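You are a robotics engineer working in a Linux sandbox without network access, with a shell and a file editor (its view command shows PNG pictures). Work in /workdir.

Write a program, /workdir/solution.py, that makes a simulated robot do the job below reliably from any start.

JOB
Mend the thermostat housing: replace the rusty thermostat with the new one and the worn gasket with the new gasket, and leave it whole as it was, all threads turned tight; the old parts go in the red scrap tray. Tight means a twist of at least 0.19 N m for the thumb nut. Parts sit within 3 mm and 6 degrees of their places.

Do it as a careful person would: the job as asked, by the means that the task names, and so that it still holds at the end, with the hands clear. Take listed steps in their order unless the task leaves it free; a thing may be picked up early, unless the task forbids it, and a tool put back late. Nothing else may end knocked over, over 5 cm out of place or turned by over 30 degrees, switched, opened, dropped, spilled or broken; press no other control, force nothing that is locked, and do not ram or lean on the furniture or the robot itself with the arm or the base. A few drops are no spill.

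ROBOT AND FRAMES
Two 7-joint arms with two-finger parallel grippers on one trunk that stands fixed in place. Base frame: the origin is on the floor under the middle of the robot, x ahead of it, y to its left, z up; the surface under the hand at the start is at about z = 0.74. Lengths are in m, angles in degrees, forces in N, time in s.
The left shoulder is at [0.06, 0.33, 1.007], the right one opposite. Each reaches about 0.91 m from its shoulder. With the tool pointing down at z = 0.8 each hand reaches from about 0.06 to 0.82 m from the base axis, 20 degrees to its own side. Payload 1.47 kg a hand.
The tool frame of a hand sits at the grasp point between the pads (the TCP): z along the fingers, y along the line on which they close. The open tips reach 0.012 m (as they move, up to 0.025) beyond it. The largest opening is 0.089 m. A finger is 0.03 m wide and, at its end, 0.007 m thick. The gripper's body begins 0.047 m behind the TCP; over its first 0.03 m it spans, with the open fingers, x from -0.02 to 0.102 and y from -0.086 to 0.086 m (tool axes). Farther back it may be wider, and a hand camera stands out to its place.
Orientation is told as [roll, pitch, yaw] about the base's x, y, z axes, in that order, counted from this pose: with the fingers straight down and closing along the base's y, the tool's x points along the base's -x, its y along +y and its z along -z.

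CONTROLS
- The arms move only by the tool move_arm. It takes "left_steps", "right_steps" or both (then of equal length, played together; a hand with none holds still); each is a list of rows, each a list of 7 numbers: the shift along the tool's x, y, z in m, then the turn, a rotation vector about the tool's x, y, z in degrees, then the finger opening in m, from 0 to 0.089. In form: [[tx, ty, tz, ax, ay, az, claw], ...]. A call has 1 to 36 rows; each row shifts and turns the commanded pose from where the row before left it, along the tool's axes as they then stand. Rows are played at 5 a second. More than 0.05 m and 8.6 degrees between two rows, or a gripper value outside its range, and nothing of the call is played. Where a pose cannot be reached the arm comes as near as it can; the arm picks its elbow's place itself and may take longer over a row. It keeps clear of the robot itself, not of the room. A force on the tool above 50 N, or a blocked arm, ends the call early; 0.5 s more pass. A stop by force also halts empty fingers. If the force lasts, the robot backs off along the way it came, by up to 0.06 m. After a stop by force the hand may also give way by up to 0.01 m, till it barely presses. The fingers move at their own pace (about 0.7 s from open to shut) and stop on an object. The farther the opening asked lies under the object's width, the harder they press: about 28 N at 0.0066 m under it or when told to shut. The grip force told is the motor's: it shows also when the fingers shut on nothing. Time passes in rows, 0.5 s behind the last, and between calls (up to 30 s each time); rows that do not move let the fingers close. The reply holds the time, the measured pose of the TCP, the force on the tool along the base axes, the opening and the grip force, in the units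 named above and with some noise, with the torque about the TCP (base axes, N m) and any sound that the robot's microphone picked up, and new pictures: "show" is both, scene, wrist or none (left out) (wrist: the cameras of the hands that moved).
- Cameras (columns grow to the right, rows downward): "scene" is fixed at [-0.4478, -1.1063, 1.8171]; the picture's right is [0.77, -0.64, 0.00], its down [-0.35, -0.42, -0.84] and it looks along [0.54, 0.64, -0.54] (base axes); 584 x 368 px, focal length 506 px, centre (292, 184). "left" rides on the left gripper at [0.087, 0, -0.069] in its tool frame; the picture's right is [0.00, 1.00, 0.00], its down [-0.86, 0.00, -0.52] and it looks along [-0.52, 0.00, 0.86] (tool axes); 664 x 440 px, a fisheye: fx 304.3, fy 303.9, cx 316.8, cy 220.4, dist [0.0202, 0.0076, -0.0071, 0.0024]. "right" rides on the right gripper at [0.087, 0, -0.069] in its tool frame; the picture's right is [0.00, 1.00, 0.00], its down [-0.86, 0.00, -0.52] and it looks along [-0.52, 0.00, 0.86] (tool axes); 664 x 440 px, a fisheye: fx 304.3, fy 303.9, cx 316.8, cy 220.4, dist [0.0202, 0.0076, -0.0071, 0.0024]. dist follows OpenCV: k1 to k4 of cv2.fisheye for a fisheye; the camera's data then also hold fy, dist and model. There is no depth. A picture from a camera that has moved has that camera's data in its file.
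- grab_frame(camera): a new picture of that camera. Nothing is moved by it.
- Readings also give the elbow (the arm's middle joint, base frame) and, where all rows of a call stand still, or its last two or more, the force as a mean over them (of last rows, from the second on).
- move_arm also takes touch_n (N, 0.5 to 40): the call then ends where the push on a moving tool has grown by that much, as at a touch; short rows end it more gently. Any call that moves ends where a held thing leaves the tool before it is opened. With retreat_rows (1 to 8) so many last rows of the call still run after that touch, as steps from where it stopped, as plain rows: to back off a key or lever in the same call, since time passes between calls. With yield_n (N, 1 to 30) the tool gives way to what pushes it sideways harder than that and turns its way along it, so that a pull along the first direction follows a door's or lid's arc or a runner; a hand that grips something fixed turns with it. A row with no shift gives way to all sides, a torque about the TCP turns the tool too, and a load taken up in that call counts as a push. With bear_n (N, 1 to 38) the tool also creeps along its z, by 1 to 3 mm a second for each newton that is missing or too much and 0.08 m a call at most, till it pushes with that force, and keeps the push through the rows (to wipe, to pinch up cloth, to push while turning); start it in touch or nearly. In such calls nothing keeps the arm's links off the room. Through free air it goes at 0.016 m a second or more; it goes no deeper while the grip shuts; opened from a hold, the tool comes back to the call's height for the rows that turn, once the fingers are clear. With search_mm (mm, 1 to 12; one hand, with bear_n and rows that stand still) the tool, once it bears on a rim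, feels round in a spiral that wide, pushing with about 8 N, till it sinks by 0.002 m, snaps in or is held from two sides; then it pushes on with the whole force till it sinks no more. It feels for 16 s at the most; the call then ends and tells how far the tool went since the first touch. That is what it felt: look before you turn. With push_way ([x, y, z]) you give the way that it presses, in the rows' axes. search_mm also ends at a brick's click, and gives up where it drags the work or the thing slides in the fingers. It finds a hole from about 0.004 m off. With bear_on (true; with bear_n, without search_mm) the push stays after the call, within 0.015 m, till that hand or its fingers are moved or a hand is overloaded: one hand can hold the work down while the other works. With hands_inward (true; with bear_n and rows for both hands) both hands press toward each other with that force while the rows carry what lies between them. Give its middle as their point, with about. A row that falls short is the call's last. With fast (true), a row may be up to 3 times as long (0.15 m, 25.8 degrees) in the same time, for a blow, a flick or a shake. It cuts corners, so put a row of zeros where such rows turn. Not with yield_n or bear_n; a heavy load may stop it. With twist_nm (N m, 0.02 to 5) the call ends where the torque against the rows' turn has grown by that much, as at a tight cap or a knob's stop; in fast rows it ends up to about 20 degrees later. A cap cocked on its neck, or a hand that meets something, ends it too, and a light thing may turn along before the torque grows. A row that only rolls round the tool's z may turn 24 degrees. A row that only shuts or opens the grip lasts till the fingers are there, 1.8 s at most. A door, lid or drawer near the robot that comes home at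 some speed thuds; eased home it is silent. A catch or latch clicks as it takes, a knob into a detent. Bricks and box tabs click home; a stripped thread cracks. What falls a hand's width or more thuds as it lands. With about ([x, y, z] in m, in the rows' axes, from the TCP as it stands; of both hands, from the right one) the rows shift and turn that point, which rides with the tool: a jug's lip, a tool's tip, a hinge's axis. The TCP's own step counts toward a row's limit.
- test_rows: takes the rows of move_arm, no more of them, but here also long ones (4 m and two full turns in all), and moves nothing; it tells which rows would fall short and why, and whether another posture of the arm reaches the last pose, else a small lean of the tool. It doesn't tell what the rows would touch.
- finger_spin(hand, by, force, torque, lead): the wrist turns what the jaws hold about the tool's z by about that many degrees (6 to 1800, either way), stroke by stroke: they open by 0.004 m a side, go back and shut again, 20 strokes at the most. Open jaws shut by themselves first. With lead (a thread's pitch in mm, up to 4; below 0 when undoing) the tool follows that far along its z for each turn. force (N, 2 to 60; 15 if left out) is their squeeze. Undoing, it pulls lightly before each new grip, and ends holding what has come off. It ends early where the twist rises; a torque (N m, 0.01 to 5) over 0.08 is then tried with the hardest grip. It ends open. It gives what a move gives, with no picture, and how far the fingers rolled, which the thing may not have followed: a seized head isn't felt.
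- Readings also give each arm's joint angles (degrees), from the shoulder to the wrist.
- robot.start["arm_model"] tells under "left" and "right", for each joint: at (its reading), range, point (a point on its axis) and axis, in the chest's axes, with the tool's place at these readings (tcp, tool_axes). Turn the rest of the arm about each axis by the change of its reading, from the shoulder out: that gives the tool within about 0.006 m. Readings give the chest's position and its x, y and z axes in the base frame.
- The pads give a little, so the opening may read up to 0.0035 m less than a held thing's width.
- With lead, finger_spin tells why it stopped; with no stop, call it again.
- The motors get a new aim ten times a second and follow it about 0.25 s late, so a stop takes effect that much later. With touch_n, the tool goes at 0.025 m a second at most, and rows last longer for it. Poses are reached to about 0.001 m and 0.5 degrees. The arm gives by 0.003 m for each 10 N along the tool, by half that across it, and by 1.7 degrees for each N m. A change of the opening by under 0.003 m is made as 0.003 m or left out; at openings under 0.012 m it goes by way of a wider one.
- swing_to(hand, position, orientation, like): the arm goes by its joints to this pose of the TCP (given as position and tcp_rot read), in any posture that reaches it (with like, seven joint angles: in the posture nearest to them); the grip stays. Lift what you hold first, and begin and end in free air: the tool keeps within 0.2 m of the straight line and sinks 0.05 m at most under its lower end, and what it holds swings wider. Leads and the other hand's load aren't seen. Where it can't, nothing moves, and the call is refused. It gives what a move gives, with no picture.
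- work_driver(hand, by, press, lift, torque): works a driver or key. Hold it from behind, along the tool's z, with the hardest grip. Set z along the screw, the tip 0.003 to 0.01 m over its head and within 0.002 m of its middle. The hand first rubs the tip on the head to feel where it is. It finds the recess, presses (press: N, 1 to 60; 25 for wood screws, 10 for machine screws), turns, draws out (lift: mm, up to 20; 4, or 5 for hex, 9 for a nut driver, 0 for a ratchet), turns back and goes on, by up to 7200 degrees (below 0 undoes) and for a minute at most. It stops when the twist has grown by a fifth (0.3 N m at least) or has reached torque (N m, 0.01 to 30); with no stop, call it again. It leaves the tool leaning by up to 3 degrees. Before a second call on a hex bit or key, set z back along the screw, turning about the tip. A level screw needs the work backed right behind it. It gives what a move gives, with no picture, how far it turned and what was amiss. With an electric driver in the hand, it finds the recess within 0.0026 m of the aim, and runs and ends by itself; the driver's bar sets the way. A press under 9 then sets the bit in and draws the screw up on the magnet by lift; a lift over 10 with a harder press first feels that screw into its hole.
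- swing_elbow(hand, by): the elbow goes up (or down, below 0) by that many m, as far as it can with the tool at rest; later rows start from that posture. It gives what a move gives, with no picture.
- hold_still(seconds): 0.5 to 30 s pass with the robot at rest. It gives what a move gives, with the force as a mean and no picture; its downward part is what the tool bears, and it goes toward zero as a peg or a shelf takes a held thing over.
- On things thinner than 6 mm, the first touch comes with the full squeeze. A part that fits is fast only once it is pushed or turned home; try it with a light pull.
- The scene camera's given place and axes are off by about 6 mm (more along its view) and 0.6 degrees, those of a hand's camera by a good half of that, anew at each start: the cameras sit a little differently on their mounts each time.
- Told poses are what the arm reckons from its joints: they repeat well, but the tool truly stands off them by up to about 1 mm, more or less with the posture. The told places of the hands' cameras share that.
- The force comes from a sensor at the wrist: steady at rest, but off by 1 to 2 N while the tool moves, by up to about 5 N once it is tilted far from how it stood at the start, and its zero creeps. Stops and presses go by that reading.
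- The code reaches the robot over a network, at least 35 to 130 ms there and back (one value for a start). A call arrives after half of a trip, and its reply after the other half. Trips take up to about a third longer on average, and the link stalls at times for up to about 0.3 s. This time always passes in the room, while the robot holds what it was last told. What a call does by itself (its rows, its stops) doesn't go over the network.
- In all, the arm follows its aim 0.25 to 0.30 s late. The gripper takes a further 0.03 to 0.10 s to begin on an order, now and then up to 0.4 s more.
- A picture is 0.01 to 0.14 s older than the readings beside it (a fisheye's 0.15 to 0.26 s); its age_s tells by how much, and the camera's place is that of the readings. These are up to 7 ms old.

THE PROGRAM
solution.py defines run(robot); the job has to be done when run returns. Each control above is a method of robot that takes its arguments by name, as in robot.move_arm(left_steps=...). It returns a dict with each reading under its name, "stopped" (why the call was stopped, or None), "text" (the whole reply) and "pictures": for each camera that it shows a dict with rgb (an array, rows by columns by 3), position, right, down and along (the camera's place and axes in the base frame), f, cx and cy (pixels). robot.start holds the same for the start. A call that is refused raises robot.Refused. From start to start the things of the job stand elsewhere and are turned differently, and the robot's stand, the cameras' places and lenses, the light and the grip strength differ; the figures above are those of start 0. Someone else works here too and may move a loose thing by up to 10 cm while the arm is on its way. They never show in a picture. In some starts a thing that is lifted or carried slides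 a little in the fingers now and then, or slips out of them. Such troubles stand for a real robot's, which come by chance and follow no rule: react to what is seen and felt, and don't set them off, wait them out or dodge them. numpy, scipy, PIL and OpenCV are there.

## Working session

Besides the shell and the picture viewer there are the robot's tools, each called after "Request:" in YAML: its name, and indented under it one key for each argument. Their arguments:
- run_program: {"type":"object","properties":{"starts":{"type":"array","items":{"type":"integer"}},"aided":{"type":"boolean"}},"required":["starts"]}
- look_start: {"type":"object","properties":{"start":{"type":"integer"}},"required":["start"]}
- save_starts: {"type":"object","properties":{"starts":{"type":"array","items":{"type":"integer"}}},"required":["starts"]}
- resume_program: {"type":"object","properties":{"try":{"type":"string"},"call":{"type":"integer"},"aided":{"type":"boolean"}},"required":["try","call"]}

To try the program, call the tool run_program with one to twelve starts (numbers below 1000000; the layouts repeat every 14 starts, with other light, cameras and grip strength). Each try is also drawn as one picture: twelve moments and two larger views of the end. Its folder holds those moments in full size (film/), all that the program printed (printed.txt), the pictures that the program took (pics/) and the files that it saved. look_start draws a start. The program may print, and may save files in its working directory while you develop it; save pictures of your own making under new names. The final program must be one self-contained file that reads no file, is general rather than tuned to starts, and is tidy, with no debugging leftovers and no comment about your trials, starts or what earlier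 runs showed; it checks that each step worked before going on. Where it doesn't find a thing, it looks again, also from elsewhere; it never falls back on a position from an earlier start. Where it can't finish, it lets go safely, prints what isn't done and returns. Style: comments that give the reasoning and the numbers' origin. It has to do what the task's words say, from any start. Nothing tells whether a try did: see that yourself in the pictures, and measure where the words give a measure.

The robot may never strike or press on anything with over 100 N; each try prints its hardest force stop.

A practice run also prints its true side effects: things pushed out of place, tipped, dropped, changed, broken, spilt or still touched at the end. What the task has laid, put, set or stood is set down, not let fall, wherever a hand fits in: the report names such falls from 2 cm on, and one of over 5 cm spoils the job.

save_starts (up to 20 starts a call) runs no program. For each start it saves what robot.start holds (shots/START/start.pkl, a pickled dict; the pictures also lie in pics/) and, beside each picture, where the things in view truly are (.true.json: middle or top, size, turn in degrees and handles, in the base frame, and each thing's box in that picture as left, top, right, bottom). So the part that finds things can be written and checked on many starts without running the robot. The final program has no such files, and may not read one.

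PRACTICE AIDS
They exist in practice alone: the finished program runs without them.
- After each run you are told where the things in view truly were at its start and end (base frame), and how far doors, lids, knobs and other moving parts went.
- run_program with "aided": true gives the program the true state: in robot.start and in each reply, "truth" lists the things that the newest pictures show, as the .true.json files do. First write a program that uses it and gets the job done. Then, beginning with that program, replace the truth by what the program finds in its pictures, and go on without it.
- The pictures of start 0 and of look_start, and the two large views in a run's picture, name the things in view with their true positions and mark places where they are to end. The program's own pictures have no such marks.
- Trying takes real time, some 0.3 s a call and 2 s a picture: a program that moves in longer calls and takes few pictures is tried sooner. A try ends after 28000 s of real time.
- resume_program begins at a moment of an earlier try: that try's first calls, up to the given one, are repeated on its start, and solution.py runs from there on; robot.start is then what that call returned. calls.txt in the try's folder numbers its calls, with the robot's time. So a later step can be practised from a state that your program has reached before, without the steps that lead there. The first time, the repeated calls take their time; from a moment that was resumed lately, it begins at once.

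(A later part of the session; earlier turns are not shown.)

View /tmp/a.png

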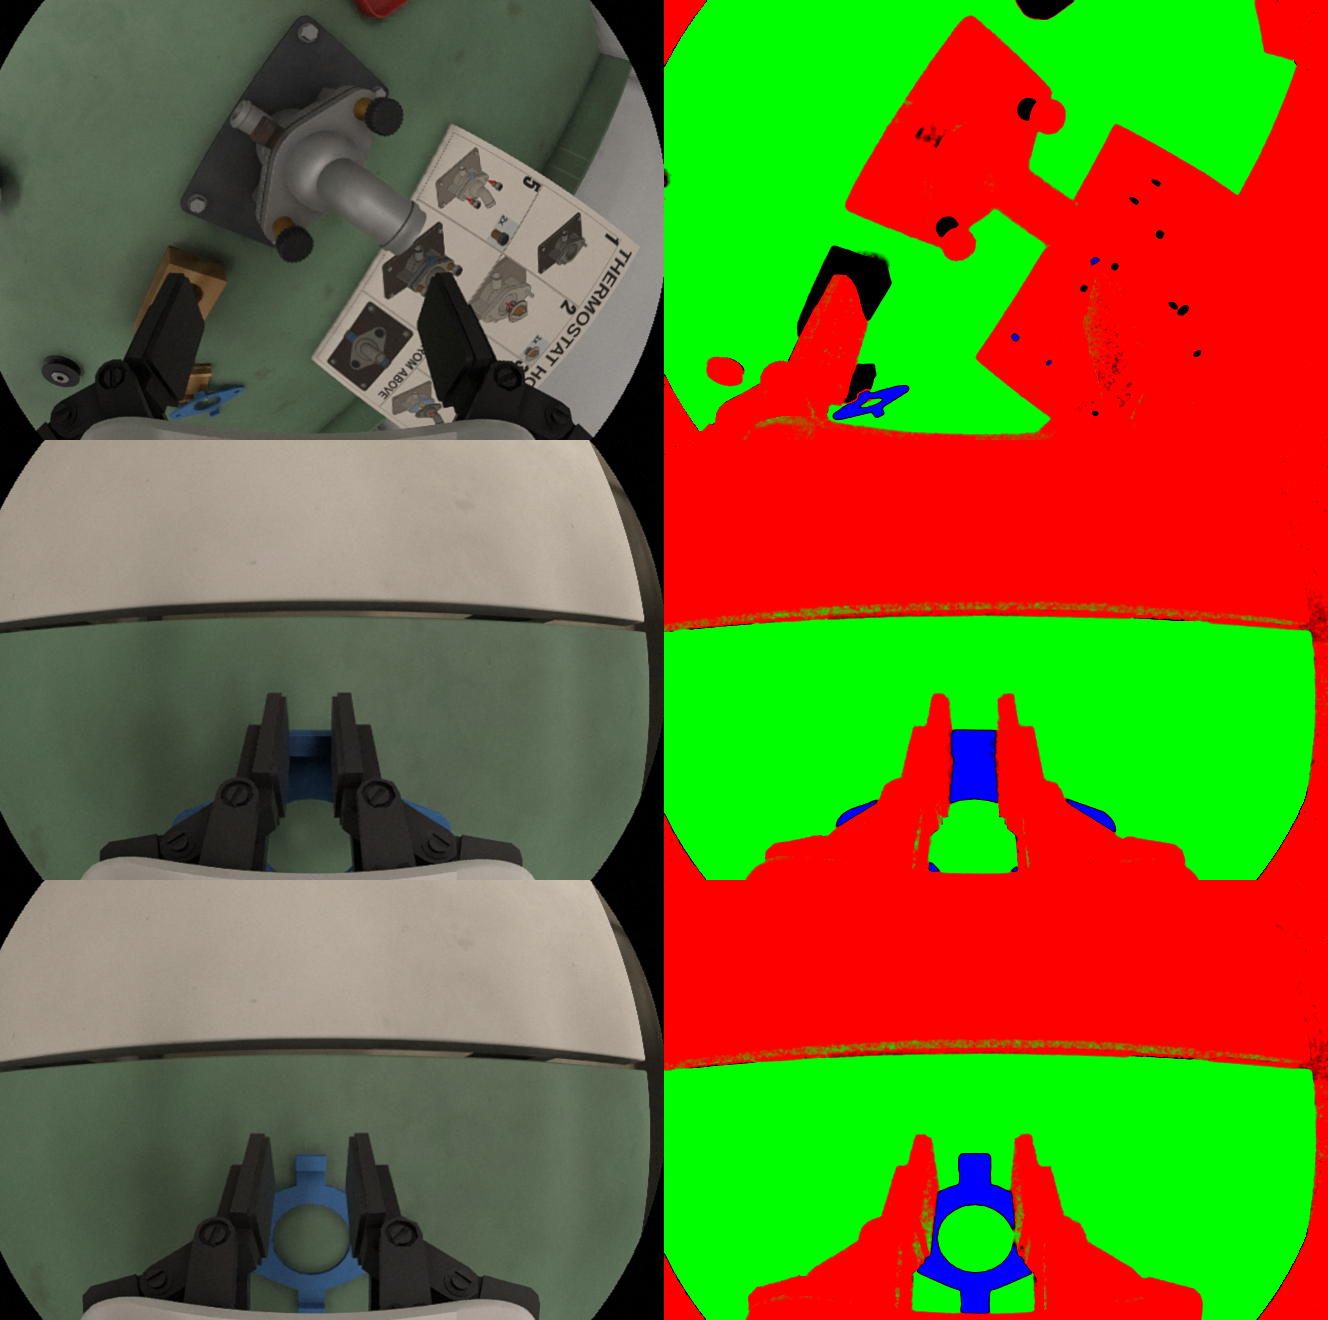

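```bash
cd /workdir/dev; ls; wc -l src/*; cat mk.sh build.sh; cat src/00_head.py src/10_shapes.py src/15_models.py src/17_gripper.py
```

```text
base.py
build.sh
devtail.py
dims.py
dv.py
e1.py
e2.py
e3.py
fake.py
geo.py
lg.sh
lib.py
maps.py
mk.sh
mkres.py
mont.py
mounts.pkl
old
src
src_bak1
t1.py
t10.py
t11.py
t12.py
t13.py
t14.py
t15.py
t16.py
t17.py
t18.py
t19.py
t2.py
t20.py
t21.py
t22.py
t23.py
t24.py
t25.py
t26.py
t27.py
t28.py
t3.py
t30.py
t31.py
t4.py
t5.py
t6.py
t7.py
t8.py
t9.py
   89 src/00_head.py
  144 src/10_shapes.py
   55 src/15_models.py
   43 src/17_gripper.py
   94 src/20_view.py
  189 src/25_fit.py
  189 src/30_hand.py
  152 src/35_parts.py
  166 src/40_bench.py
  164 src/45_moves.py
  439 src/50_job.py
    4 src/90_run.py
 1728 total
#!/bin/bash
cd /workdir/dev; ./build.sh; cat lib.py devtail.py $1 > ../solution.py; cd ..; python3 -c "import solution"
#!/bin/bash
cd /workdir/dev; cat src/[0-9]*.py > lib.py
from collections import namedtuple
from contextlib import suppress
from functools import lru_cache, partial
from itertools import islice

import cv2
import numpy as np
from scipy.spatial import ConvexHull
from scipy.spatial.transform import Rotation

MM = 0.001
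BENCH = 0.74  # height of the bench top, from the job's description
X, Y, Z = np.eye(3)


class Trouble(Exception):
    """A step that could not be done; the text says why."""


class Mishap(Trouble):
    """A step that went wrong in a way that another try may mend."""


# ---------------------------------------------------------------------------
# Poses: 4 x 4 matrices, lengths in m, angles in degrees
# ---------------------------------------------------------------------------

def unit(v):
    return v / (np.linalg.norm(v, axis=-1, keepdims=True) + 1e-12)


def turn(vector):
    return Rotation.from_rotvec(vector, degrees=True).as_matrix()


def turn_vector(matrix):
    return Rotation.from_matrix(matrix).as_rotvec(degrees=True)


def pose(place=(0, 0, 0), axes=None):
    result = np.eye(4)
    result[:3, 3] = place
    if axes is not None:
        result[:3, :3] = axes
    return result


def inverse(frame):
    return pose(-frame[:3, :3].T @ frame[:3, 3], frame[:3, :3].T)


def carry_points(frame, points):
    return points @ frame[:3, :3].T + frame[:3, 3]


def shifted(frame, by):
    return pose(frame[:3, 3] + by, frame[:3, :3])


def angle_between(a, b):
    return np.degrees(np.arctan2(np.linalg.norm(np.cross(a, b)), np.dot(a, b)))


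def swing_between(a, b):
    """The rotation vector of the shortest turn that takes direction a to b."""
    return unit(np.cross(a, b)) * angle_between(a, b)


def nudged(frame, change, about):
    """frame shifted by change[:3] and turned by change[3:], along and about the axes of `about`."""
    return about @ pose(change[:3], turn(change[3:])) @ inverse(about) @ frame


def spun(yaw, place=(0, 0, 0)):
    return pose(place, turn(Z * yaw))


def apart(frame, other):
    """How far two poses differ, in m and in degrees."""
    return np.linalg.norm((frame - other)[:3, 3]), np.linalg.norm(turn_vector(frame[:3, :3].T @ other[:3, :3]))


def tilt_of(frame):
    return angle_between(frame[:3, 2], Z)


def low_side(frame):
    """Toward which side a pose is tilted, as a yaw in its own axes."""
    return np.degrees(np.arctan2(-frame[2, 1], -frame[2, 0]))


# ---------------------------------------------------------------------------
# Shapes: every thing is a few convex pieces, given in mm
# ---------------------------------------------------------------------------

def ring(radius, x=0.0, y=0.0, corners=32):
    a = np.arange(corners) * 2 * np.pi / corners
    return np.column_stack([x + radius * np.cos(a), y + radius * np.sin(a)])


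def level(outline, z):
    return np.column_stack([outline, np.full(len(outline), z)])


def prism(outline, low, high):
    return np.vstack([level(outline, low), level(outline, high)])


def box(xs, ys, zs):
    return np.array([(x, y, z) for x in xs for y in ys for z in zs], float)


def rounded(half_x, half_y, radius):
    return np.vstack([ring(radius, sx * (half_x - radius), sy * (half_y - radius), 16)
                      for sx in (-1, 1) for sy in (-1, 1)])


class Piece:
    """The convex hull of some points, less round holes (x, y, radius) along z.

    A piece without a colour is only roughly known: it hides things and is kept
    clear of, but its edges are not looked for."""

    def __init__(self, points, colour=None, holes=()):
        self.points = np.asarray(points, float) * MM
        self.colour = colour
        self.holes = np.array(holes, float).reshape(-1, 3) * MM
        self.hull = ConvexHull(self.points)
        self.planes = np.unique(self.hull.equations.round(7), axis=0)
        self.middle = (self.points.min(0) + self.points.max(0)) / 2
        self.radius = np.linalg.norm(self.points - self.middle, axis=1).max()

    def gap(self, points):
        """How far points lie outside (never overrated); below 0 inside."""
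        return (points @ self.planes[:, :3].T + self.planes[:, 3]).max(1)

    def hides(self, points, eye):
        """Which of the points this piece covers as seen from eye."""
        ray = eye - points
        near = np.linalg.norm(np.cross(unit(ray), self.middle - points), axis=1) < self.radius
        start, ray = points[near], ray[near]
        # 0.1 mm of slack keeps a point on the surface from hiding itself.
        depth = start @ self.planes[:, :3].T + self.planes[:, 3] + 0.1 * MM
        rate = ray @ self.planes[:, :3].T
        reach = -depth / np.where(np.abs(rate) < 1e-12, 1e-12, rate)
        enter = np.where(rate <= -1e-12, reach, 0).max(1, initial=0)
        leave = np.where(rate > -1e-12, reach, 1).min(1, initial=1)
        hit = enter < leave
        for x, y, radius in self.holes:
            ends = [start[:, :2] + t[:, None] * ray[:, :2] - (x, y) for t in (enter, leave)]
            hit &= np.maximum(*(np.linalg.norm(e, axis=1) for e in ends)) > radius + 0.1 * MM
        near[near] = hit
        return near

    def edges(self, step):
        """Rows of: point on an edge, its direction, the normals of its two faces, length."""
        rows = []
        normals = self.hull.equations[:, :3]
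        for face, neighbours in enumerate(self.hull.neighbors):
            for corner, other in enumerate(neighbours):
                if other > face and normals[face] @ normals[other] < 0.9999:
                    a, b = self.points[np.delete(self.hull.simplices[face], corner)]
                    length = np.linalg.norm(b - a)
                    count = max(1, round(length / step))
                    rows += [[*(a + (b - a) * (k + 0.5) / count), *unit(b - a),
                              *normals[face], *normals[other], length / count] for k in range(count)]
        for x, y, radius in self.holes:
            count = max(16, round(2 * np.pi * radius / step))
            for out in level(ring(1, corners=count), 0):
                for z, side in ((self.points[:, 2].min(), -1), (self.points[:, 2].max(), 1)):
                    rows.append([*((x, y, z) + radius * out), *np.cross(Z, out),
                                 *(side * Z), *-out, 2 * np.pi * radius / count])
        return np.array(rows)


# Edge points that a camera sees, in the thing's frame. out points across the
# edge, away from the thing; rim marks the edges with background behind them.
Edges = namedtuple("Edges", "point out length colour rim")


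def pick_edges(edges, which):
    return Edges(*(field[which] for field in edges))


class Shape:
    def __init__(self, pieces, step=2.5, creases=True):
        self.pieces, self.creases = pieces, creases
        self.points = np.vstack([piece.points for piece in pieces])
        self.middle = (self.points.min(0) + self.points.max(0)) / 2
        self.radius = np.linalg.norm(self.points - self.middle, axis=1).max()
        self.wire = np.vstack([self.points] + [piece.edges(6 * MM)[:, :3] for piece in pieces])
        rows, colours = [np.zeros((0, 13))], []
        for piece in pieces:
            if piece.colour:
                found = piece.edges(step * MM)
                # Where pieces of one colour join there is no edge to be seen.
                for other in pieces:
                    if other is not piece and other.colour == piece.colour:
                        found = found[other.gap(found[:, :3]) > 0.05 * MM]
                rows.append(found)
                colours += [piece.colour] * len(found)
        self.rows, self.colours = np.vstack(rows), np.array(colours)

    def gap(self, points):
        """How near the nearest of the points comes; more than 3 cm is told as 3 cm."""
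        near = points[np.linalg.norm(points - self.middle, axis=1) < self.radius + 0.03]
        return min(piece.gap(near).min(initial=0.03) for piece in self.pieces)

    def hides(self, points, eye):
        return np.any([piece.hides(points, eye) for piece in self.pieces], axis=0)

    def seen_from(self, eye):
        point, along, one, two = (self.rows[:, k:k + 3] for k in (0, 3, 6, 9))
        sight = eye - point
        facing = [(normal * sight).sum(1) > 0 for normal in (one, two)]
        rim = facing[0] != facing[1]
        # Faces that meet at over 30 degrees make a crease; the rest are facets of a curve.
        shown = rim | (facing[0] & facing[1] & ((one * two).sum(1) < 0.87) & self.creases)
        shown[shown] = ~self.hides(point[shown], eye)
        out = unit(np.cross(along, sight))
        out *= np.where((out * (one + two)).sum(1) < 0, -1, 1)[:, None]
        length = self.rows[:, 12] * np.linalg.norm(np.cross(along, unit(sight)), axis=1)
        return pick_edges(Edges(point, out, length, self.colours, rim), shown)


def clearance(shape, frame, others):
    """The least gap to others, a list of (shape, frame). Where convex pieces meet, an edge of one enters the other."""
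    gaps = [0.03]
    for other, where in others:
        into = inverse(where) @ frame
        if np.linalg.norm(carry_points(into, shape.middle) - other.middle) < shape.radius + other.radius + 0.03:
            gaps += [other.gap(carry_points(into, shape.wire)), shape.gap(carry_points(inverse(into), other.wire))]
    return min(gaps)


# The sizes below were measured in pictures of the hand cameras. The housing's
# origin is on the bench under its bore, a part's in the middle of its underside;
# in place, all have the housing's axes: studs along y, spout toward x.
STUD = 54


def flange(inset=0.0):
    return np.vstack([ring(38 - inset, corners=48), ring(15 - inset, 0, STUD), ring(15 - inset, 0, -STUD)])


def lathe(*steps):
    return np.vstack([level(ring(radius, corners=48), z) for radius, z in steps])


def pipe(radius, stations, colour):
    """A bent pipe through stations (x, z, lean from upright)."""
    circles = [level(ring(radius), 0) @ turn(Y * lean).T + (x, 0, z) for x, z, lean in stations]
    return [Piece(np.vstack(pair), colour) for pair in zip(circles, circles[1:])]


def gasket_shape(colour):
    holes = [(0, STUD, 5), (0, -STUD, 5), (0, 0, 25.3)]
    return Shape([Piece(prism(flange(0.4), 0, 3.6), colour, holes)]
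                 + [Piece(box((s * near, s * 55.6), (-8.7, 8.7), (0, high)), colour)
                    for s in (-1, 1) for near, high in ((30, 3.6), (47.2, 11.3))])


def thermostat_shape(metal, dome):
    return Shape([Piece(lathe((26.1, 26.4), (26.9, 27.8), (26.1, 29.2)), metal),
                  Piece(lathe((17.1, 29.2), (13, 32.5), (7, 34.5)), dome),
                  Piece(np.vstack([box((-6, 6), (-21, 21), (29.3,)), box((-6, 6), (-11, 11), (46.4,))]), metal),
                  Piece(prism(np.vstack([ring(14), [(x, y) for x in (-15.7, 15.7) for y in (-5, 5)]]), 3.3, 26.4), metal),
                  Piece(prism(ring(6.5, corners=16), 0, 3.3), dome)], step=1.5)


HOUSING = Shape(
    [Piece(prism(rounded(62.2, 105.2, 8.8), 0, 7.1), "black"),
     Piece(prism(flange(), 52, 63.2), "grey", [(0, 0, 28)]),
     Piece(prism(ring(34), 7, 60)),
     Piece(box((-5, 5), (-64, 64), (7, 52))),
     Piece(box((-65, 65), (-12, 12), (18, 42)))]
    + [Piece(prism(ring(3.7, 0, y, 16), 63.2, 86), "grey") for y in (-STUD, STUD)]
    + [Piece(prism(ring(10, x, y, 12), 7, 15)) for x in (-48, 48) for y in (-91, 91)], step=3)
OUTLET = Shape([Piece(prism(flange(), 0.5, 8.7), "grey", [(0, STUD, 4.9), (0, -STUD, 4.9)]),
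                Piece(lathe((29.2, 8.7), (29.2, 17), (27, 25), (17, 33)))]
               + pipe(17, [(0, 25, 0), (0, 47, 0), (3, 53.8, 47), (34.5, 83, 47)], "grey"))
NUT = Shape([Piece(prism(ring(9), 0, 20.8), "brass"), Piece(prism(ring(12.8), 20.8, 30.5), "black")], step=1.5)
TRAY = Shape([Piece(np.vstack([level(rounded(107, 72, 12), 0), level(rounded(110, 75, 12), 23)]), "red")], step=8)
TRAY_WALLS = Shape([Piece(box((s * 107, s * 110), (-75, 75), (0, 24))) for s in (-1, 1)]
                   + [Piece(box((-110, 110), (s * 72, s * 75), (0, 24))) for s in (-1, 1)])
# The leaflet is a tent card that leans back; its origin is the middle of its front edge.
LEAFLET = Shape([Piece(np.vstack([box((0, 187), (-210, 210), (4,)), box((146,), (-210, 210), (262,))]),
                       "grey")], step=10)


def finger_tip(opening):
    """How far the tips reach beyond the TCP: 12 mm when open, 25 mm when shut, along an arc."""
    return np.interp(opening, (0, 0.02, 0.035, 0.06, 0.075, 0.089), (0.025, 0.025, 0.024, 0.0205, 0.017, 0.012))


def finger_boxes(opening):
    """Corners of the fingers and their links in the tool frame."""
    tip, half = finger_tip(opening) / MM, opening / 2 / MM
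    # From the tip back: half width, thickness, and the stretch that has them.
    stretches = ((15, 7, 0, 18), (15, 11, 18, 38), (19, 19, 38, 55), (19, 34, 55, 72))
    return [box((-x, x), (side * half, side * (half + thick)), (tip - near, tip - far)) * MM
            for side in (-1, 1) for x, thick, near, far in stretches]


# Behind the fingers, as one hand's camera sees the other hand: the body, the finger links,
# a box on its back, the camera on its stalk, and the wrist with its bulge to any side.
BODY = Shape([Piece(np.vstack([box((-22, 28), (-52, 52), (-45,)), box((-37, 37), (-52, 52), (-150,))])),
              Piece(box((-14, 14), (-88, 88), (-47, -92))),
              Piece(box((-58, -30), (-20, 20), (-78, -122))),
              Piece(np.vstack([box((70, 104), (-20, 20), (-50, -98)), box((35,), (-6, 6), (-128,))])),
              Piece(np.vstack([level(ring(55, corners=12), -150), prism(ring(115, corners=12), -270, -220),
                               level(ring(55, corners=12), -300)]))])


@lru_cache
def gripper(opening):
    return Shape([Piece(corners / MM) for corners in finger_boxes(opening)] + BODY.pieces)


def open_fingers():
    """The outline of the wide open fingers: blade, pad, and the links that hide the rest."""
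    pieces = []
    for s in (-1, 1):
        pieces += [Piece(box((-16.06, 16.06), (s * 45, s * 51.35), (10, -26)), "black"),
                   Piece(box((-13.77, 13.77), (s * 44, s * 45), (10.55, -26)), "black"),
                   Piece(box((-20, 20), (s * 50, s * 64), (-4, -60))),
                   Piece(box((-20, 20), (s * 43, s * 64), (-23, -60)))]
    return Shape(pieces, step=1, creases=False)


FINGERS = open_fingers()
```

```bash
cd /workdir/dev; cat src/20_view.py src/25_fit.py
```

```text
# ---------------------------------------------------------------------------
# Pictures
# ---------------------------------------------------------------------------

def ramp(value, low, high):
    return np.clip((value - low) / (high - low), 0, 1)


def sample(image, pixels):
    """The image's values at pixels (any shape, last axis column and row)."""
    flat = pixels.reshape(-1, 2).astype(np.float32)
    grid = np.resize(flat, (len(flat) // 1024 + 1, 1024, 2))
    values = cv2.remap(image, grid, None, cv2.INTER_LINEAR, borderMode=cv2.BORDER_REPLICATE)
    return values.reshape(-1, *image.shape[2:])[:len(flat)].reshape(pixels.shape[:-1] + image.shape[2:])


class Mount:
    """How a camera sits on its mount, as a correction to its told pose."""

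    def __init__(self, picture, tool):
        self.place = carry_points(inverse(tool), np.array(picture["position"]))
        self.change = np.zeros(6)


class View:
    """A picture of a hand's camera."""

    def __init__(self, picture, mount, tool, opening):
        self.picture, self.mount, self.tool = picture, mount, tool
        axes = np.array([picture["right"], picture["down"], picture["along"]], float).T
        # The place is reckoned from the TCP's reading, as that is what moves are aimed by.
        self.told = pose(carry_points(tool, mount.place), Rotation.from_matrix(axes).as_matrix())
        self.rgb = cv2.GaussianBlur(picture["rgb"].astype(np.float32), (0, 0), 0.8)
        self.clear = self.find_clear(opening)
        self.colours = self.find_colours()
        # Square roots of brightness: the grain is then about as strong in dark as in light.
        self.tone = np.sqrt(self.rgb)
        # Without the display gamma of 2.2, blur leaves an edge in its place.
        self.light = cv2.GaussianBlur(picture["rgb"].astype(np.float32) ** 2.2, (0, 0), 0.6)

    def camera(self):
        return nudged(self.told, self.mount.change, self.told)

    def project(self, points):
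        """Pixels of points of the base frame, by OpenCV's fisheye model."""
        x, y, z = np.moveaxis(carry_points(inverse(self.camera()), points), -1, 0)
        radius = np.hypot(x, y) + 1e-12
        angle = np.arctan2(radius, z)
        k, square = self.picture["dist"], np.minimum(angle, 1.3) ** 2
        bent = angle * (1 + square * (k[0] + square * (k[1] + square * (k[2] + square * k[3])))) / radius
        return np.stack([self.picture["cx"] + self.picture["f"] * bent * x,
                         self.picture["cy"] + self.picture["fy"] * bent * y], -1)

    def pixel_size(self, point):
        return np.linalg.norm(point - self.told[:3, 3]) / self.picture["f"]

    def find_clear(self, opening):
        """1 where neither the lens's black rim nor the gripper is in the picture."""
        rows, columns = self.rgb.shape[:2]
        clear = np.zeros((rows, columns), np.float32)
        cv2.circle(clear, (round(self.picture["cx"]), round(self.picture["cy"])), round(1.08 * self.picture["f"]), 1, -1)
        clear[:3], clear[-50:], clear[:, :3], clear[:, -3:] = 0, 0, 0, 0
        for corners in [] if opening is None else finger_boxes(opening):
            pixels = self.project(carry_points(self.tool, corners)).round().astype(np.int32)
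            cv2.fillConvexPoly(clear, cv2.convexHull(pixels), 0)
        return cv2.erode(clear, np.ones((9, 9)))

    def find_colours(self):
        """For each colour, a map of how much the pixels look like it (0 to 1).

        Light and colour cast differ between cameras, so all is judged against the
        green of the bench, which fills most of any picture. Logarithms of ratios
        stay the same in a shadow; the 10 added tames the grain of dark pixels."""
        red, green, blue = np.moveaxis(np.log(self.rgb + 10), -1, 0)
        warm, cold, light = red - green, blue - green, (red + green + blue) / 3
        bench = (self.clear > 0) & (warm + cold < -0.25) & (cold < 0.1) & (warm < 0)
        if not bench.any():
            raise Trouble("the bench is not in the picture")
        for _ in range(2):
            middle = [np.median(channel[bench]) for channel in (warm, cold, light)]
            bench = (self.clear > 0) & (np.hypot(warm - middle[0], cold - middle[1]) < 0.12)
        warm, cold, light = warm - middle[0], cold - middle[1], light - middle[2]
        # Measured (warm, cold): grey things (0.18, 0.16), the new gasket (-0.23, 0.52),
        # the tray (1.1, 0.1), brass (0.45, -0.45), wood (0.4, -0.16), rust (0.3 to 0.55, 0).
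        thing = np.maximum(ramp(np.hypot(warm, cold), 0.10, 0.20), ramp(-light, 0.8, 1.1))
        grey = thing * ramp(np.hypot(warm - 0.18, cold - 0.16), 0.24, 0.14)
        red = ramp(warm, 0.7, 0.95)
        return {"bench": 1 - thing, "ground": np.maximum(1 - thing, red), "grey": grey, "red": red,
                "black": grey * ramp(light, 0.0, -0.3),
                "blue": ramp(cold - warm, 0.25, 0.55),
                "brass": ramp(-cold, 0.15, 0.35),
                "rust": thing * (1 - red) * ramp(warm - cold, 0.1, 0.25) * ramp(light, 0.0, -0.3)}


# ---------------------------------------------------------------------------
# Finding a shape in pictures
# ---------------------------------------------------------------------------

RANDOM = np.random.default_rng(0)


def spread_of(across, up, tilt, yaw):
    """How far off a pose may be (mm, mm, degrees, degrees), as three shifts and three turns."""
    return np.array([across * MM, across * MM, up * MM, tilt, tilt, yaw]) + 1e-9


def hidden(points, view, covers):
    """Which points lie behind one of covers, a list of (shape, frame)."""
    result = np.zeros(len(points), bool)
    for shape, frame in covers:
        back = inverse(frame)
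        result |= shape.hides(carry_points(back, points), carry_points(back, view.camera()[:3, 3]))
    return result


def visible_edges(shape, frame, view, covers=(), most=400):
    edges = shape.seen_from(carry_points(inverse(frame), view.camera()[:3, 3]))
    shown = np.flatnonzero(~hidden(carry_points(frame, edges.point), view, covers))
    return pick_edges(edges, RANDOM.permutation(shown)[:most])


def likeness(view, edges, frames, across):
    """For each of frames, how well the picture shows the edges there (at best near 1).

    It compares the places that lie `across` to either side of each edge: the inner
    one should have the piece's colour, the outer one not, and at least they should
    differ. Each colour counts alike, so that a small brass sleeve is missed as much
    as a big black head."""
    if not len(edges.point):
        return np.zeros(len(frames))
    step = max(across, 1.5 * view.pixel_size(carry_points(frames[0], edges.point[0])))
    inner, outer = (view.project((edges.point + side * step * edges.out) @ frames[:, :3, :3].transpose(0, 2, 1)
                                 + frames[:, None, :3, 3]) for side in (-1, 1))
    weight = sample(view.clear, (inner + outer) / 2) * edges.length
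    differ = ramp(np.linalg.norm(sample(view.tone, inner) - sample(view.tone, outer), axis=-1), 0.3, 2)

    def mean(values, which):
        # What is mostly out of sight counts for less.
        return (values * weight[:, which]).sum(1) / np.maximum(weight[:, which].sum(1), 0.5 * edges.length[which].sum())

    scores = []
    for colour in sorted(set(edges.colour[edges.rim])):
        which = edges.rim & (edges.colour == colour)
        inside, outside = (sample(view.colours[colour], pixels[:, which]) for pixels in (inner, outer))
        scores.append(mean(inside * (1 - outside), which))
    return 0.7 * np.mean(scores or [0], axis=0) + 0.3 * mean(differ, slice(None))


def scan(shape, colour, rests, view, xs, ys, covers=(), most=4):
    """The likeliest poses of a shape within the ranges xs and ys, by trying a whole grid.

    rests are the poses that it may have at the origin of the bench."""
    step = shape.radius / 7
    spots = np.stack(np.meshgrid(np.arange(*xs, step), np.arange(*ys, step), [BENCH]), -1).reshape(-1, 3)
    height = Z * np.mean([carry_points(rest, shape.middle)[2] for rest in rests])
    # Only spots are tried that show the colour and have some bare bench or tray round them.
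    for name, probes, share in ((colour, level(np.vstack([ring(0.25, corners=5), ring(0.55, corners=9)]), 0), 0.1),
                                ("ground", level(ring(1.15, corners=12), 0), 0.2)):
        pixels = view.project(spots[:, None] + probes * shape.radius + height * (name == colour))
        spots = spots[(sample(view.colours[name], pixels) * sample(view.clear, pixels)).mean(1) > share]
    spots = spots[~hidden(spots + height, view, covers)]
    # Within a tile the shape is seen from much the same side, so its edges are worked out once.
    tiles = np.floor(spots[:, :2] / max(0.15, 2 * shape.radius)) @ (1, 1000)
    found = []
    for tile in np.unique(tiles):
        for rest in rests:
            frames = np.tile(rest, ((tiles == tile).sum(), 1, 1))
            frames[:, :3, 3] += spots[tiles == tile]
            edges = visible_edges(shape, frames[len(frames) // 2], view, most=80)
            score = likeness(view, edges, frames, 0.6 * step)
            found += [(score[k], frames[k]) for k in np.argsort(-score)[:3]]
    best = []
    for _, frame in sorted(found, key=lambda pair: -pair[0]):
        gaps = [np.linalg.norm(carry_points(frame - other, shape.points), axis=1).mean() for other in best]
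        if len(best) < most and min(gaps, default=1) > 0.4 * shape.radius:
            best.append(frame)
    return best


def settle(shape, frame, views, spread, covers=(), about=None, rounds=10):
    """The pose near frame that looks best, by a random search that narrows down.

    The spread counts in the axes of `about`, or else in the base's at the shape's middle."""
    about = pose(carry_points(frame, shape.middle)) if about is None else about
    edges = [visible_edges(shape, frame, view, covers, 160) for view in views]
    middle, scatter = np.zeros(6), np.eye(6)
    for _ in range(rounds):
        tries = RANDOM.multivariate_normal(middle, scatter, 200)
        tries[0] = middle
        changes = tries * spread
        frames = np.tile(np.eye(4), (len(tries), 1, 1))
        frames[:, :3, :3] = turn(changes[:, 3:])
        frames[:, :3, 3] = changes[:, :3]
        frames = about @ frames @ inverse(about) @ frame
        across = min(np.std(changes[:, :3], axis=0).max() / 2, shape.radius / 12)
        score = np.mean([likeness(v, e, frames, across) for v, e in zip(views, edges)], axis=0)
        best = tries[np.argsort(0.003 * (tries ** 2).sum(1) - score)[:20]]
        middle, scatter = best.mean(0), 0.3 * scatter + np.cov(best.T)
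    return nudged(frame, middle * spread, about)


Match = namedtuple("Match", "point pixel normal weight length")


def match_edges(shape, frame, view, covers, reach):
    """Look up to reach pixels to both sides of each edge for the true one."""
    edges = visible_edges(shape, frame, view, covers)
    pixels = view.project(carry_points(frame, edges.point))
    normal = view.project(carry_points(frame, edges.point + 0.2 * MM * edges.out)) - pixels
    length = edges.length * np.linalg.norm(normal, axis=1) / (0.2 * MM)
    normal = unit(normal)
    offsets = np.arange(-reach - 1, reach + 1.1, 0.5)
    line = pixels[:, None] + offsets[:, None] * normal[:, None]
    tangent = normal[:, None, ::-1] * (1, -1)
    profile = np.mean([sample(view.light, line + k * tangent) for k in (-1, 0, 1)], axis=0)
    # Scaled so that a step counts as it would in view.tone.
    profile *= 0.23 * (profile.mean(1, keepdims=True) + 1) ** -0.77
    slope = np.linalg.norm(profile[:, 2:] - profile[:, :-2], axis=2)
    offsets, rows = offsets[2:-2], np.arange(len(pixels))
    peaks = slope[:, 1:-1] * (slope[:, 1:-1] >= np.maximum(slope[:, :-2], slope[:, 2:]))
    # Of two edges, the nearer is taken unless the other is much sharper.
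    at = np.argmax(np.sqrt(peaks) * np.exp(-(offsets / reach) ** 2), axis=1)
    before, top, after = (slope[rows, at + k] for k in range(3))
    offset = offsets[at] + 0.25 * np.clip((after - before) / (2 * top - before - after + 1e-6), -1, 1)
    found = pixels + offset[:, None] * normal
    # A crease within 4 pixels of a rim would be mistaken for it.
    to_rim = pixels[:, None] - pixels[edges.rim]
    crowded = (np.abs((to_rim * normal[:, None]).sum(2)) < 4) & (np.linalg.norm(to_rim, axis=2) < 7)
    usable = np.minimum(length, 6) * (sample(view.clear, found) > 0.99) * (edges.rim | ~crowded.any(1))
    return Match(edges.point, found, normal, usable * ramp(peaks[rows, at], 0.15, 0.6), usable)


# quality is the share of the edges that lie within a pixel of a true one, and
# likeness how well the colours agree.
Fit = namedtuple("Fit", "frame quality likeness")
# The cameras are off by a good half of 6 mm and 0.6 degrees, more along their view.
MOUNT_SPREAD = spread_of(2, 5, 0.25, 0.25)


def refine(shape, frame, views, spread, covers=(), about=None, reaches=(3, 2, 1.5), finger_views=()):
    """Fit the edges to a fraction of a pixel.

    With finger_views, pictures of the open fingers, the camera's mount is fitted too."""
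    about = pose(carry_points(frame, shape.middle)) if about is None else about
    mount = finger_views[0].mount if finger_views else None
    unknown = np.concatenate([np.zeros(6), mount.change / MOUNT_SPREAD if mount else []])

    def sightings(values):
        if mount:
            mount.change = values[6:] * MOUNT_SPREAD
        where = nudged(frame, values[:6] * spread, about)
        return [(shape, where, view, covers) for view in views] + [(FINGERS, v.tool, v, ()) for v in finger_views]

    def misses(values):
        return np.concatenate([((view.project(carry_points(where, match.point)) - match.pixel) * match.normal).sum(1)
                               for (_, where, view, _), match in zip(sightings(values), matches)])

    for reach in reaches:
        matches = [match_edges(*sighting, reach) for sighting in sightings(unknown)]
        weight = np.concatenate([match.weight for match in matches])
        miss = misses(unknown)
        rates = np.array([(misses(unknown + nudge) - miss) / 0.001 for nudge in 0.001 * np.eye(len(unknown))]).T
        step = np.zeros(len(unknown))
        for _ in range(4):
            # Neighbouring errors are alike, so 20 pixels of edge count as one measurement
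            # good to 0.3 pixels. A stray match counts less the farther off it is.
            trust = weight / 20 / 0.3 ** 2 / (1 + ((miss + rates @ step) / (0.5 * reach)) ** 2) ** 2
            step = -np.linalg.solve((rates.T * trust) @ rates + np.eye(len(step)), (rates.T * trust) @ miss + unknown)
        unknown = unknown + step
    quality = (weight * (np.abs(misses(unknown)) < 1)).sum() / (sum(match.length.sum() for match in matches) + 20)
    fitted = nudged(frame, unknown[:6] * spread, about)
    alike = [likeness(view, visible_edges(shape, fitted, view, covers), fitted[None], MM)[0] for view in views]
    return Fit(fitted, quality, max(alike, default=0))


def align_camera(view):
    """Correct a camera's mount by where it shows its own open fingers; gives the fit's quality."""
    view.mount.change = np.zeros(6)
    seen = settle(FINGERS, view.tool, [view], spread_of(4, 6, 0, 0), about=view.tool, rounds=14)
    view.mount.change[:3] = view.told[:3, :3].T @ (view.tool - seen)[:3, 3]
    return refine(FINGERS, view.tool, [], spread_of(0, 0, 0, 0), reaches=(4, 3, 2, 1.5), finger_views=[view]).quality
```

```bash
cd /workdir/dev; cat src/30_hand.py src/35_parts.py
```

```text
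# ---------------------------------------------------------------------------
# The arms
# ---------------------------------------------------------------------------

DOWN = np.diag([-1.0, 1.0, -1.0])  # the tool's axes at roll, pitch and yaw 0
WIDE, SHUT = 0.089, 0.0
STILL = np.zeros(6)


def tool_down(place, yaw):
    return pose(place, turn(Z * yaw) @ DOWN)


def backed(tool, by):
    return shifted(tool, -by * tool[:3, 2])


def lifted(tool, by):
    """The tool moved as straight up as it can go along its pads."""
    return shifted(tool, by * unit(Z - tool[2, 1] * tool[:3, 1]))


class Arm:
    """The joints of one arm, from robot.start["arm_model"]."""

    def __init__(self, start, name):
        model = start["arm_model"][name]
        self.side = 1 if name == "left" else -1
        chest = pose(start["chest position"], np.array(start["chest axes"]).T)
        self.at, self.range = np.array(model["at"]), np.array(model["range"])
        self.points = carry_points(chest, np.array(model["point"]))
        self.axes = unit(np.array(model["axis"]) @ chest[:3, :3].T)
        self.home = chest @ pose(model["tcp"], Rotation.from_matrix(np.array(model["tool_axes"]).T).as_matrix())
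        self.shoulder = self.points[0]

    def chain(self, joints):
        """The tool's pose at these joint angles, and each joint's point and axis."""
        moved, points, axes = np.eye(4), [], []
        for point, axis, spin in zip(self.points, self.axes, turn(self.axes * (joints - self.at)[:, None])):
            points.append(carry_points(moved, point))
            axes.append(moved[:3, :3] @ axis)
            moved = moved @ pose(point - spin @ point, spin)
        return moved @ self.home, np.array(points), np.array(axes)

    def posture(self, tool):
        """Joint angles for a tool pose with the elbow up, or None if out of reach.

        The third joint sets the elbow. It is turned aside only where the last joint
        would otherwise stand at its stop."""
        out = tool[:3, 3] - 0.247 * tool[:3, 2] - self.shoulder  # the wrist is 0.247 m behind the TCP
        if not 0.3 < np.linalg.norm(out) < 0.73:
            return None
        heading = np.degrees(np.arctan2(out[1], out[0]))
        wound = np.degrees(np.arctan2(-out @ tool[:3, 1], -out @ tool[:3, 0])) % 360 - 180
        free = [0, 1, 3, 4, 5, 6]
        for elbow in (0, 25, -25):
            joints = np.array([-self.side * heading, 20, elbow, 90, 0, 70, self.side * wound])
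            for _ in range(15):
                now, points, axes = self.chain(joints)
                miss = np.r_[tool[:3, 3] - now[:3, 3], np.radians(turn_vector(tool[:3, :3] @ now[:3, :3].T))]
                if np.abs(miss).max() < 1e-4:
                    break
                rates = np.hstack([np.cross(axes, now[:3, 3] - points), axes])[free].T
                step = np.degrees(np.linalg.lstsq(rates, miss, rcond=None)[0])
                joints[free] += step / max(1, np.abs(step).max() / 25)
            else:
                return None
            joints[6] = (joints[6] + 180) % 360 - 180
            # The elbow is straight near 25 degrees and the wrist at 0: both are stayed away from.
            if joints[3] < 39 or joints[5] < 15:
                return None
            if np.all((joints > self.range[:, 0] + 4) & (joints < self.range[:, 1] - 4)):
                return joints
        return None

    def roll_room(self, joints, way):
        """How far the tool can roll (way 1 screws in, -1 out) till the last joint is 17 degrees off its stop."""
        if joints is None:
            return -np.inf
        tool, _, axes = self.chain(joints)
        return self.range[6, 1] - 17 - way * np.sign(axes[6] @ tool[:3, 2]) * joints[6]


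class Hand:
    """One arm in motion. It keeps track of the commanded pose, from which all rows count."""

    def __init__(self, robot, name, readings):
        self.robot, self.name, self.readings = robot, name, readings
        self.arm = Arm(robot.start, name)
        self.mount = Mount(robot.start["pictures"][name], self.tool())
        self.aim = self.tool()
        self.opening = WIDE
        self.part = self.grip = self.held = None  # what it holds, how, and its pose in the tool's frame
        self.housing = None  # where this arm reckons the housing to be; the arms differ by up to 1 mm

    def read(self, what):
        return np.array(self.readings[f"{self.name}_{what}"], float)

    def tool(self):
        axes = Rotation.from_euler("xyz", self.read("tcp_rot"), degrees=True).as_matrix()
        return pose(self.read("position"), axes @ DOWN)

    def call(self, control, **options):
        """Any control; True if it was stopped early. It keeps up with where a held part is."""
        try:
            reply = getattr(self.robot, control)(**options)
        except self.robot.Refused as refusal:
            self.aim = self.tool()
            raise Mishap(f"a move was refused ({refusal})") from None
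        self.readings.update(reply)
        if reply["stopped"]:
            self.aim = self.tool()
        if self.part:
            self.part.frame = self.tool() @ self.held
            if not self.gripping():
                part, self.part, self.aim = self.part, None, self.tool()
                part.lose()
                raise Mishap("it slipped out of the fingers")
        return bool(reply["stopped"])

    def gripping(self):
        """The pads give by up to 3.5 mm; empty jaws go on to the opening asked."""
        return abs(self.read("width") - self.grip.width) < 5 * MM

    def play(self, rows, **options):
        """Play rows (shift, turn and, if it differs from the present one, opening); True if stopped early."""
        steps = [[float(value) for value in (*row, self.opening)[:7]] for row in rows]
        for first in range(0, len(steps), 36):
            for row in steps[first:first + 36]:
                self.aim = self.aim @ pose(row[:3], turn(row[3:6]))
            if self.call("move_arm", **{f"{self.name}_steps": steps[first:first + 36]}, **options):
                return True
        return False

    def set_opening(self, opening):
        if opening != self.opening:
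            self.opening = opening
            self.play([STILL])

    def rows_to(self, goal, step=0.02):
        change = inverse(self.aim) @ goal
        shift, spin = change[:3, 3], turn_vector(change[:3, :3])
        count = max(1, int(np.ceil(max(np.linalg.norm(shift) / step, np.linalg.norm(spin) / 8))))
        return [(*(turn(-spin * k / count) @ shift / count), *(spin / count)) for k in range(count)]

    def go(self, goal):
        if self.play(self.rows_to(goal)):
            raise Mishap("the hand met something")

    def feel(self, by, step, touch):
        """Shift in rows of `step` until the push has grown by `touch` N; True at a touch."""
        return self.play(self.rows_to(shifted(self.aim, by), step), touch_n=touch)

    def home_in(self, goal):
        """Take out the last millimetre. The joints stick and slip, so 70 % is corrected at a time."""
        self.play(self.rows_to(goal) + [STILL])
        for _ in range(3):
            tool = self.tool()
            miss, spin = (goal - tool)[:3, 3], turn_vector(goal[:3, :3] @ tool[:3, :3].T)
            if np.linalg.norm(miss[:2]) < 0.3 * MM and np.linalg.norm(spin) < 0.3:
                break
            self.play(self.rows_to(nudged(self.aim, 0.7 * np.r_[miss, spin], pose(tool[:3, 3]))) + [STILL])

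    def swing(self, goal, joints):
        angles = Rotation.from_matrix(goal[:3, :3] @ DOWN).as_euler("xyz", degrees=True)
        stopped = self.call("swing_to", hand=self.name, position=goal[:3, 3].tolist(),
                            orientation=angles.tolist(), like=joints.tolist())
        if stopped:
            raise Mishap("the arm was stopped on its way")
        self.aim = goal

    def roll_room(self, way):
        return self.arm.roll_room(self.read("joint angles"), way)

    def look(self):
        """A picture. It is up to 0.26 s old, so the arm first gets time to come to rest."""
        self.play([STILL], show="wrist")
        return self.view(self.read("width"))

    def view(self, opening):
        return View(self.readings["pictures"][self.name], self.mount, self.tool(), opening)


def roll_rows(angle, pitch=0.0):
    """Rows that roll the tool, at most 24 degrees each, and follow a thread."""
    count = max(1, int(np.ceil(abs(angle) / 24)))
    return [(0, 0, pitch * angle / count / 360, 0, 0, angle / count)] * count


# ---------------------------------------------------------------------------
# The things of the job
# ---------------------------------------------------------------------------

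class Grip:
    """A way to hold a part: the pads press at a point of it, `depth` beyond the TCP (all in mm).

    Leaning (about the closing line) and rolling (across it) make the arm reach farther.
    A rolled part swings flat against the pads as it is lifted. Only a square grip
    is used to fit a part into the housing."""

    def __init__(self, point, yaw, depth, width, opening, lean=0, roll=0, aside=0):
        self.width, self.opening, self.square = width * MM, opening * MM, lean == roll == 0
        flat = turn(Z * yaw) @ DOWN @ turn(Y * lean)
        self.flat, self.rolled = (pose((point - axes @ (aside, 0, depth)) * MM, axes) for axes in (flat, flat @ turn(X * roll)))

    def poses(self, part, frame):
        """The tool's pose to take a part at frame, and the part's pose in the hand after that.

        The lowest corner of a finger stays 1.8 mm over what the part rests on."""
        corners = carry_points(frame @ self.rolled, np.vstack(finger_boxes(self.opening)))
        lift = Z * np.clip(max(part.underside(frame), BENCH) + 1.8 * MM - corners[:, 2].min(), 0, 8 * MM)
        return shifted(frame @ self.rolled, lift), inverse(shifted(frame @ self.flat, lift)) @ frame


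class Thing:
    """Something to be found on the bench.

    Turns about z in steps of `period` degrees leave it as it was. A search tries
    yaws in steps of `stride` and accepts a fit that scores at least `bar`."""

    beyond = 0.15  # it is looked for from this x on

    def __init__(self, name, shape, colour, period, stride, spread, bar, body=None):
        self.name, self.shape, self.colour, self.spread, self.bar = name, shape, colour, spread, bar
        self.body = body or shape
        self.turns = [spun(yaw) for yaw in range(0, 360, period)]
        self.rests = [spun(yaw) for yaw in range(0, period, stride)]
        self.frame = None  # its pose, as long as that is known
        self.last = None  # the place where it was known to be before

    def lose(self):
        self.frame, self.last = None, self.frame[:3, 3]

    def middle(self):
        return carry_points(self.frame, self.shape.middle)

    def underside(self, frame):
        return carry_points(frame, self.shape.points)[:, 2].min()

    def alike(self, frame):
        return [frame @ spin for spin in self.turns]


def fallen(frame):
    """Up to 30 degrees a part only leans on something; let go, it would stand again."""
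    return tilt_of(frame) > 30


class Part(Thing):
    """A thing that the hands move.

    seat    its pose in the housing's frame
    mouth   how far over the seat it first needs to be on the mark
    grips   ways to hold it while it stands, the best first
    waist   where to hold it when it has fallen: point, depth, width and opening as in Grip
    facets  the waist can be gripped at yaws of this many degrees apart
    lying   how it comes to rest when it falls, as (tilt, low side)
    stages  the tilts at which it can be let go on its way back to standing"""

    facets = 1

    def resting(self, tilt, side):
        """Its pose when it rests at the origin with that tilt."""
        axes = turn(Y * tilt) @ turn(-Z * side)
        return pose((*-(axes @ self.shape.middle)[:2], -(self.shape.points @ axes[2]).min()), axes)

    def attitude(self):
        """Its pose when it rests at the origin as it does now."""
        return self.resting(tilt_of(self.frame), low_side(self.frame)) if fallen(self.frame) else np.eye(4)

    def fallen_rests(self):
        return [spun(yaw) @ self.resting(*way) for way in self.lying for yaw in range(0, 360, 20)]

    def hinge_side(self, frame):
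        return self.facets * round(low_side(frame) / self.facets)

    def grips_at(self, frame, square):
        """A fallen part is gripped on a level line, about which it can be turned up.

        The hand best leans 30 degrees toward its top, which leaves room for that turn."""
        if not fallen(frame):
            return [grip for grip in self.grips if grip.square or not square]
        point, *sizes = self.waist
        return [Grip(point, self.hinge_side(frame) + 90 + 90 * side, *sizes, side * (tilt_of(frame) - lean))
                for lean in (30, 20, 40, 10, 50, 0, -15, -30) for side in (-1, 1) if not square]


class Nut(Part):
    mouth = 8 * MM
    grips = [Grip((0, 0, 27), 0, 16, 25.7, 34, lean) for lean in (0, 20, -20)]
    waist, lying, stages = ((0, 0, 25.6), 18, 25.7, 40), [(80, 0), (180, 0)], (0, 80, 120)

    def __init__(self, side):
        super().__init__(f"{'left' if side > 0 else 'right'} thumb nut", NUT, "black", 15, 15,
                         spread_of(2, 0.3, 0, 0), 0.58)
        self.seat = pose(np.array([0, side * STUD, 78]) * MM)


class Outlet(Part):
    seat, mouth = pose(Z * 68 * MM), 18 * MM
    grips = [Grip((3, 0, 50), yaw, 15, 33.9, 52, lean) for lean in (0, 20, -20) for yaw in (0, 180)]
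    # The pipe's bend leaves only its flanks to the pads.
    waist, facets = ((3, 0, 50), 15, 33.9, 52), 180
    lying, stages = [(87, 23), (87, -23), (117, 160), (117, -160)], (0, 20)

    def __init__(self):
        super().__init__("water outlet", OUTLET, "grey", 360, 10, spread_of(4, 0.3, 0, 5), 0.48)


class Gasket(Part):
    seat, mouth = pose(Z * 64 * MM), 22 * MM
    # It is held by a tab, best with the camera over the ring. Leaning fingers take the
    # tab with their lower corner, which would otherwise meet the bench.
    grips = [Grip((-51.5, 0, 6), yaw, 20, 17.8, 30, lean, roll, -9 * np.sign(lean))
             for roll in (0, 10, -10) for lean in (0, 12, -12, 24, -24, 36, -36) for yaw in (180, 0)]
    # Far off, with its tabs to the sides, a tab is taken the thin way, over the 3.6 mm thick ring.
    grips += [Grip((-51.4, 0, 5.2 + abs(lean) / 15), yaw, 25, 8.4, 22, lean, 0, -11 * np.sign(lean))
              for lean in (24, -24, 36, -36, 48, -48) for yaw in (90, 270)]
    waist, facets = ((-51.5, 0, 6), 20, 17.8, 30), 360
    lying, stages = [(180, 0)], (0, 55, 70)

    def __init__(self, name, colour):
        super().__init__(name, gasket_shape(colour), colour, 180, 10, spread_of(5, 6, 8, 6), 0.6)
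        # It often lies with one side on something else.
        self.rests = [shifted(rest, Z * 6 * MM) for rest in self.rests]


class Thermostat(Part):
    seat, mouth = pose(Z * 34.5 * MM), 4 * MM
    # It is held by its bridge, with the lower corners of the fingers just over the dome.
    grips = [Grip((0, 0, max(35, 33.5 + abs(lean) / 4)), 90, 25, 11.9, 28, lean)
             for lean in (0, 10, -10, 20, -20, 30, -30)]
    # Far off, it is taken by the rim of its disc, which lets the hand lean any way.
    grips += [Grip((0, 0, 27.8), yaw, 12, 53.8, 70, lean) for lean in (35, -35, 48, -48, 58, -58) for yaw in range(0, 180, 20)]
    waist, stages = ((0, 0, 27.8), 12, 53.8, 70), (0, 59, 129)
    lying = [(tilt, side) for tilt in (59, 129) for side in (0, 45, 90, 135)] + [(180, 0)]

    def __init__(self, name, metal, dome):
        super().__init__(name, thermostat_shape(metal, dome), dome, 180, 30, spread_of(3, 0.3, 0, 20), 0.55)
```

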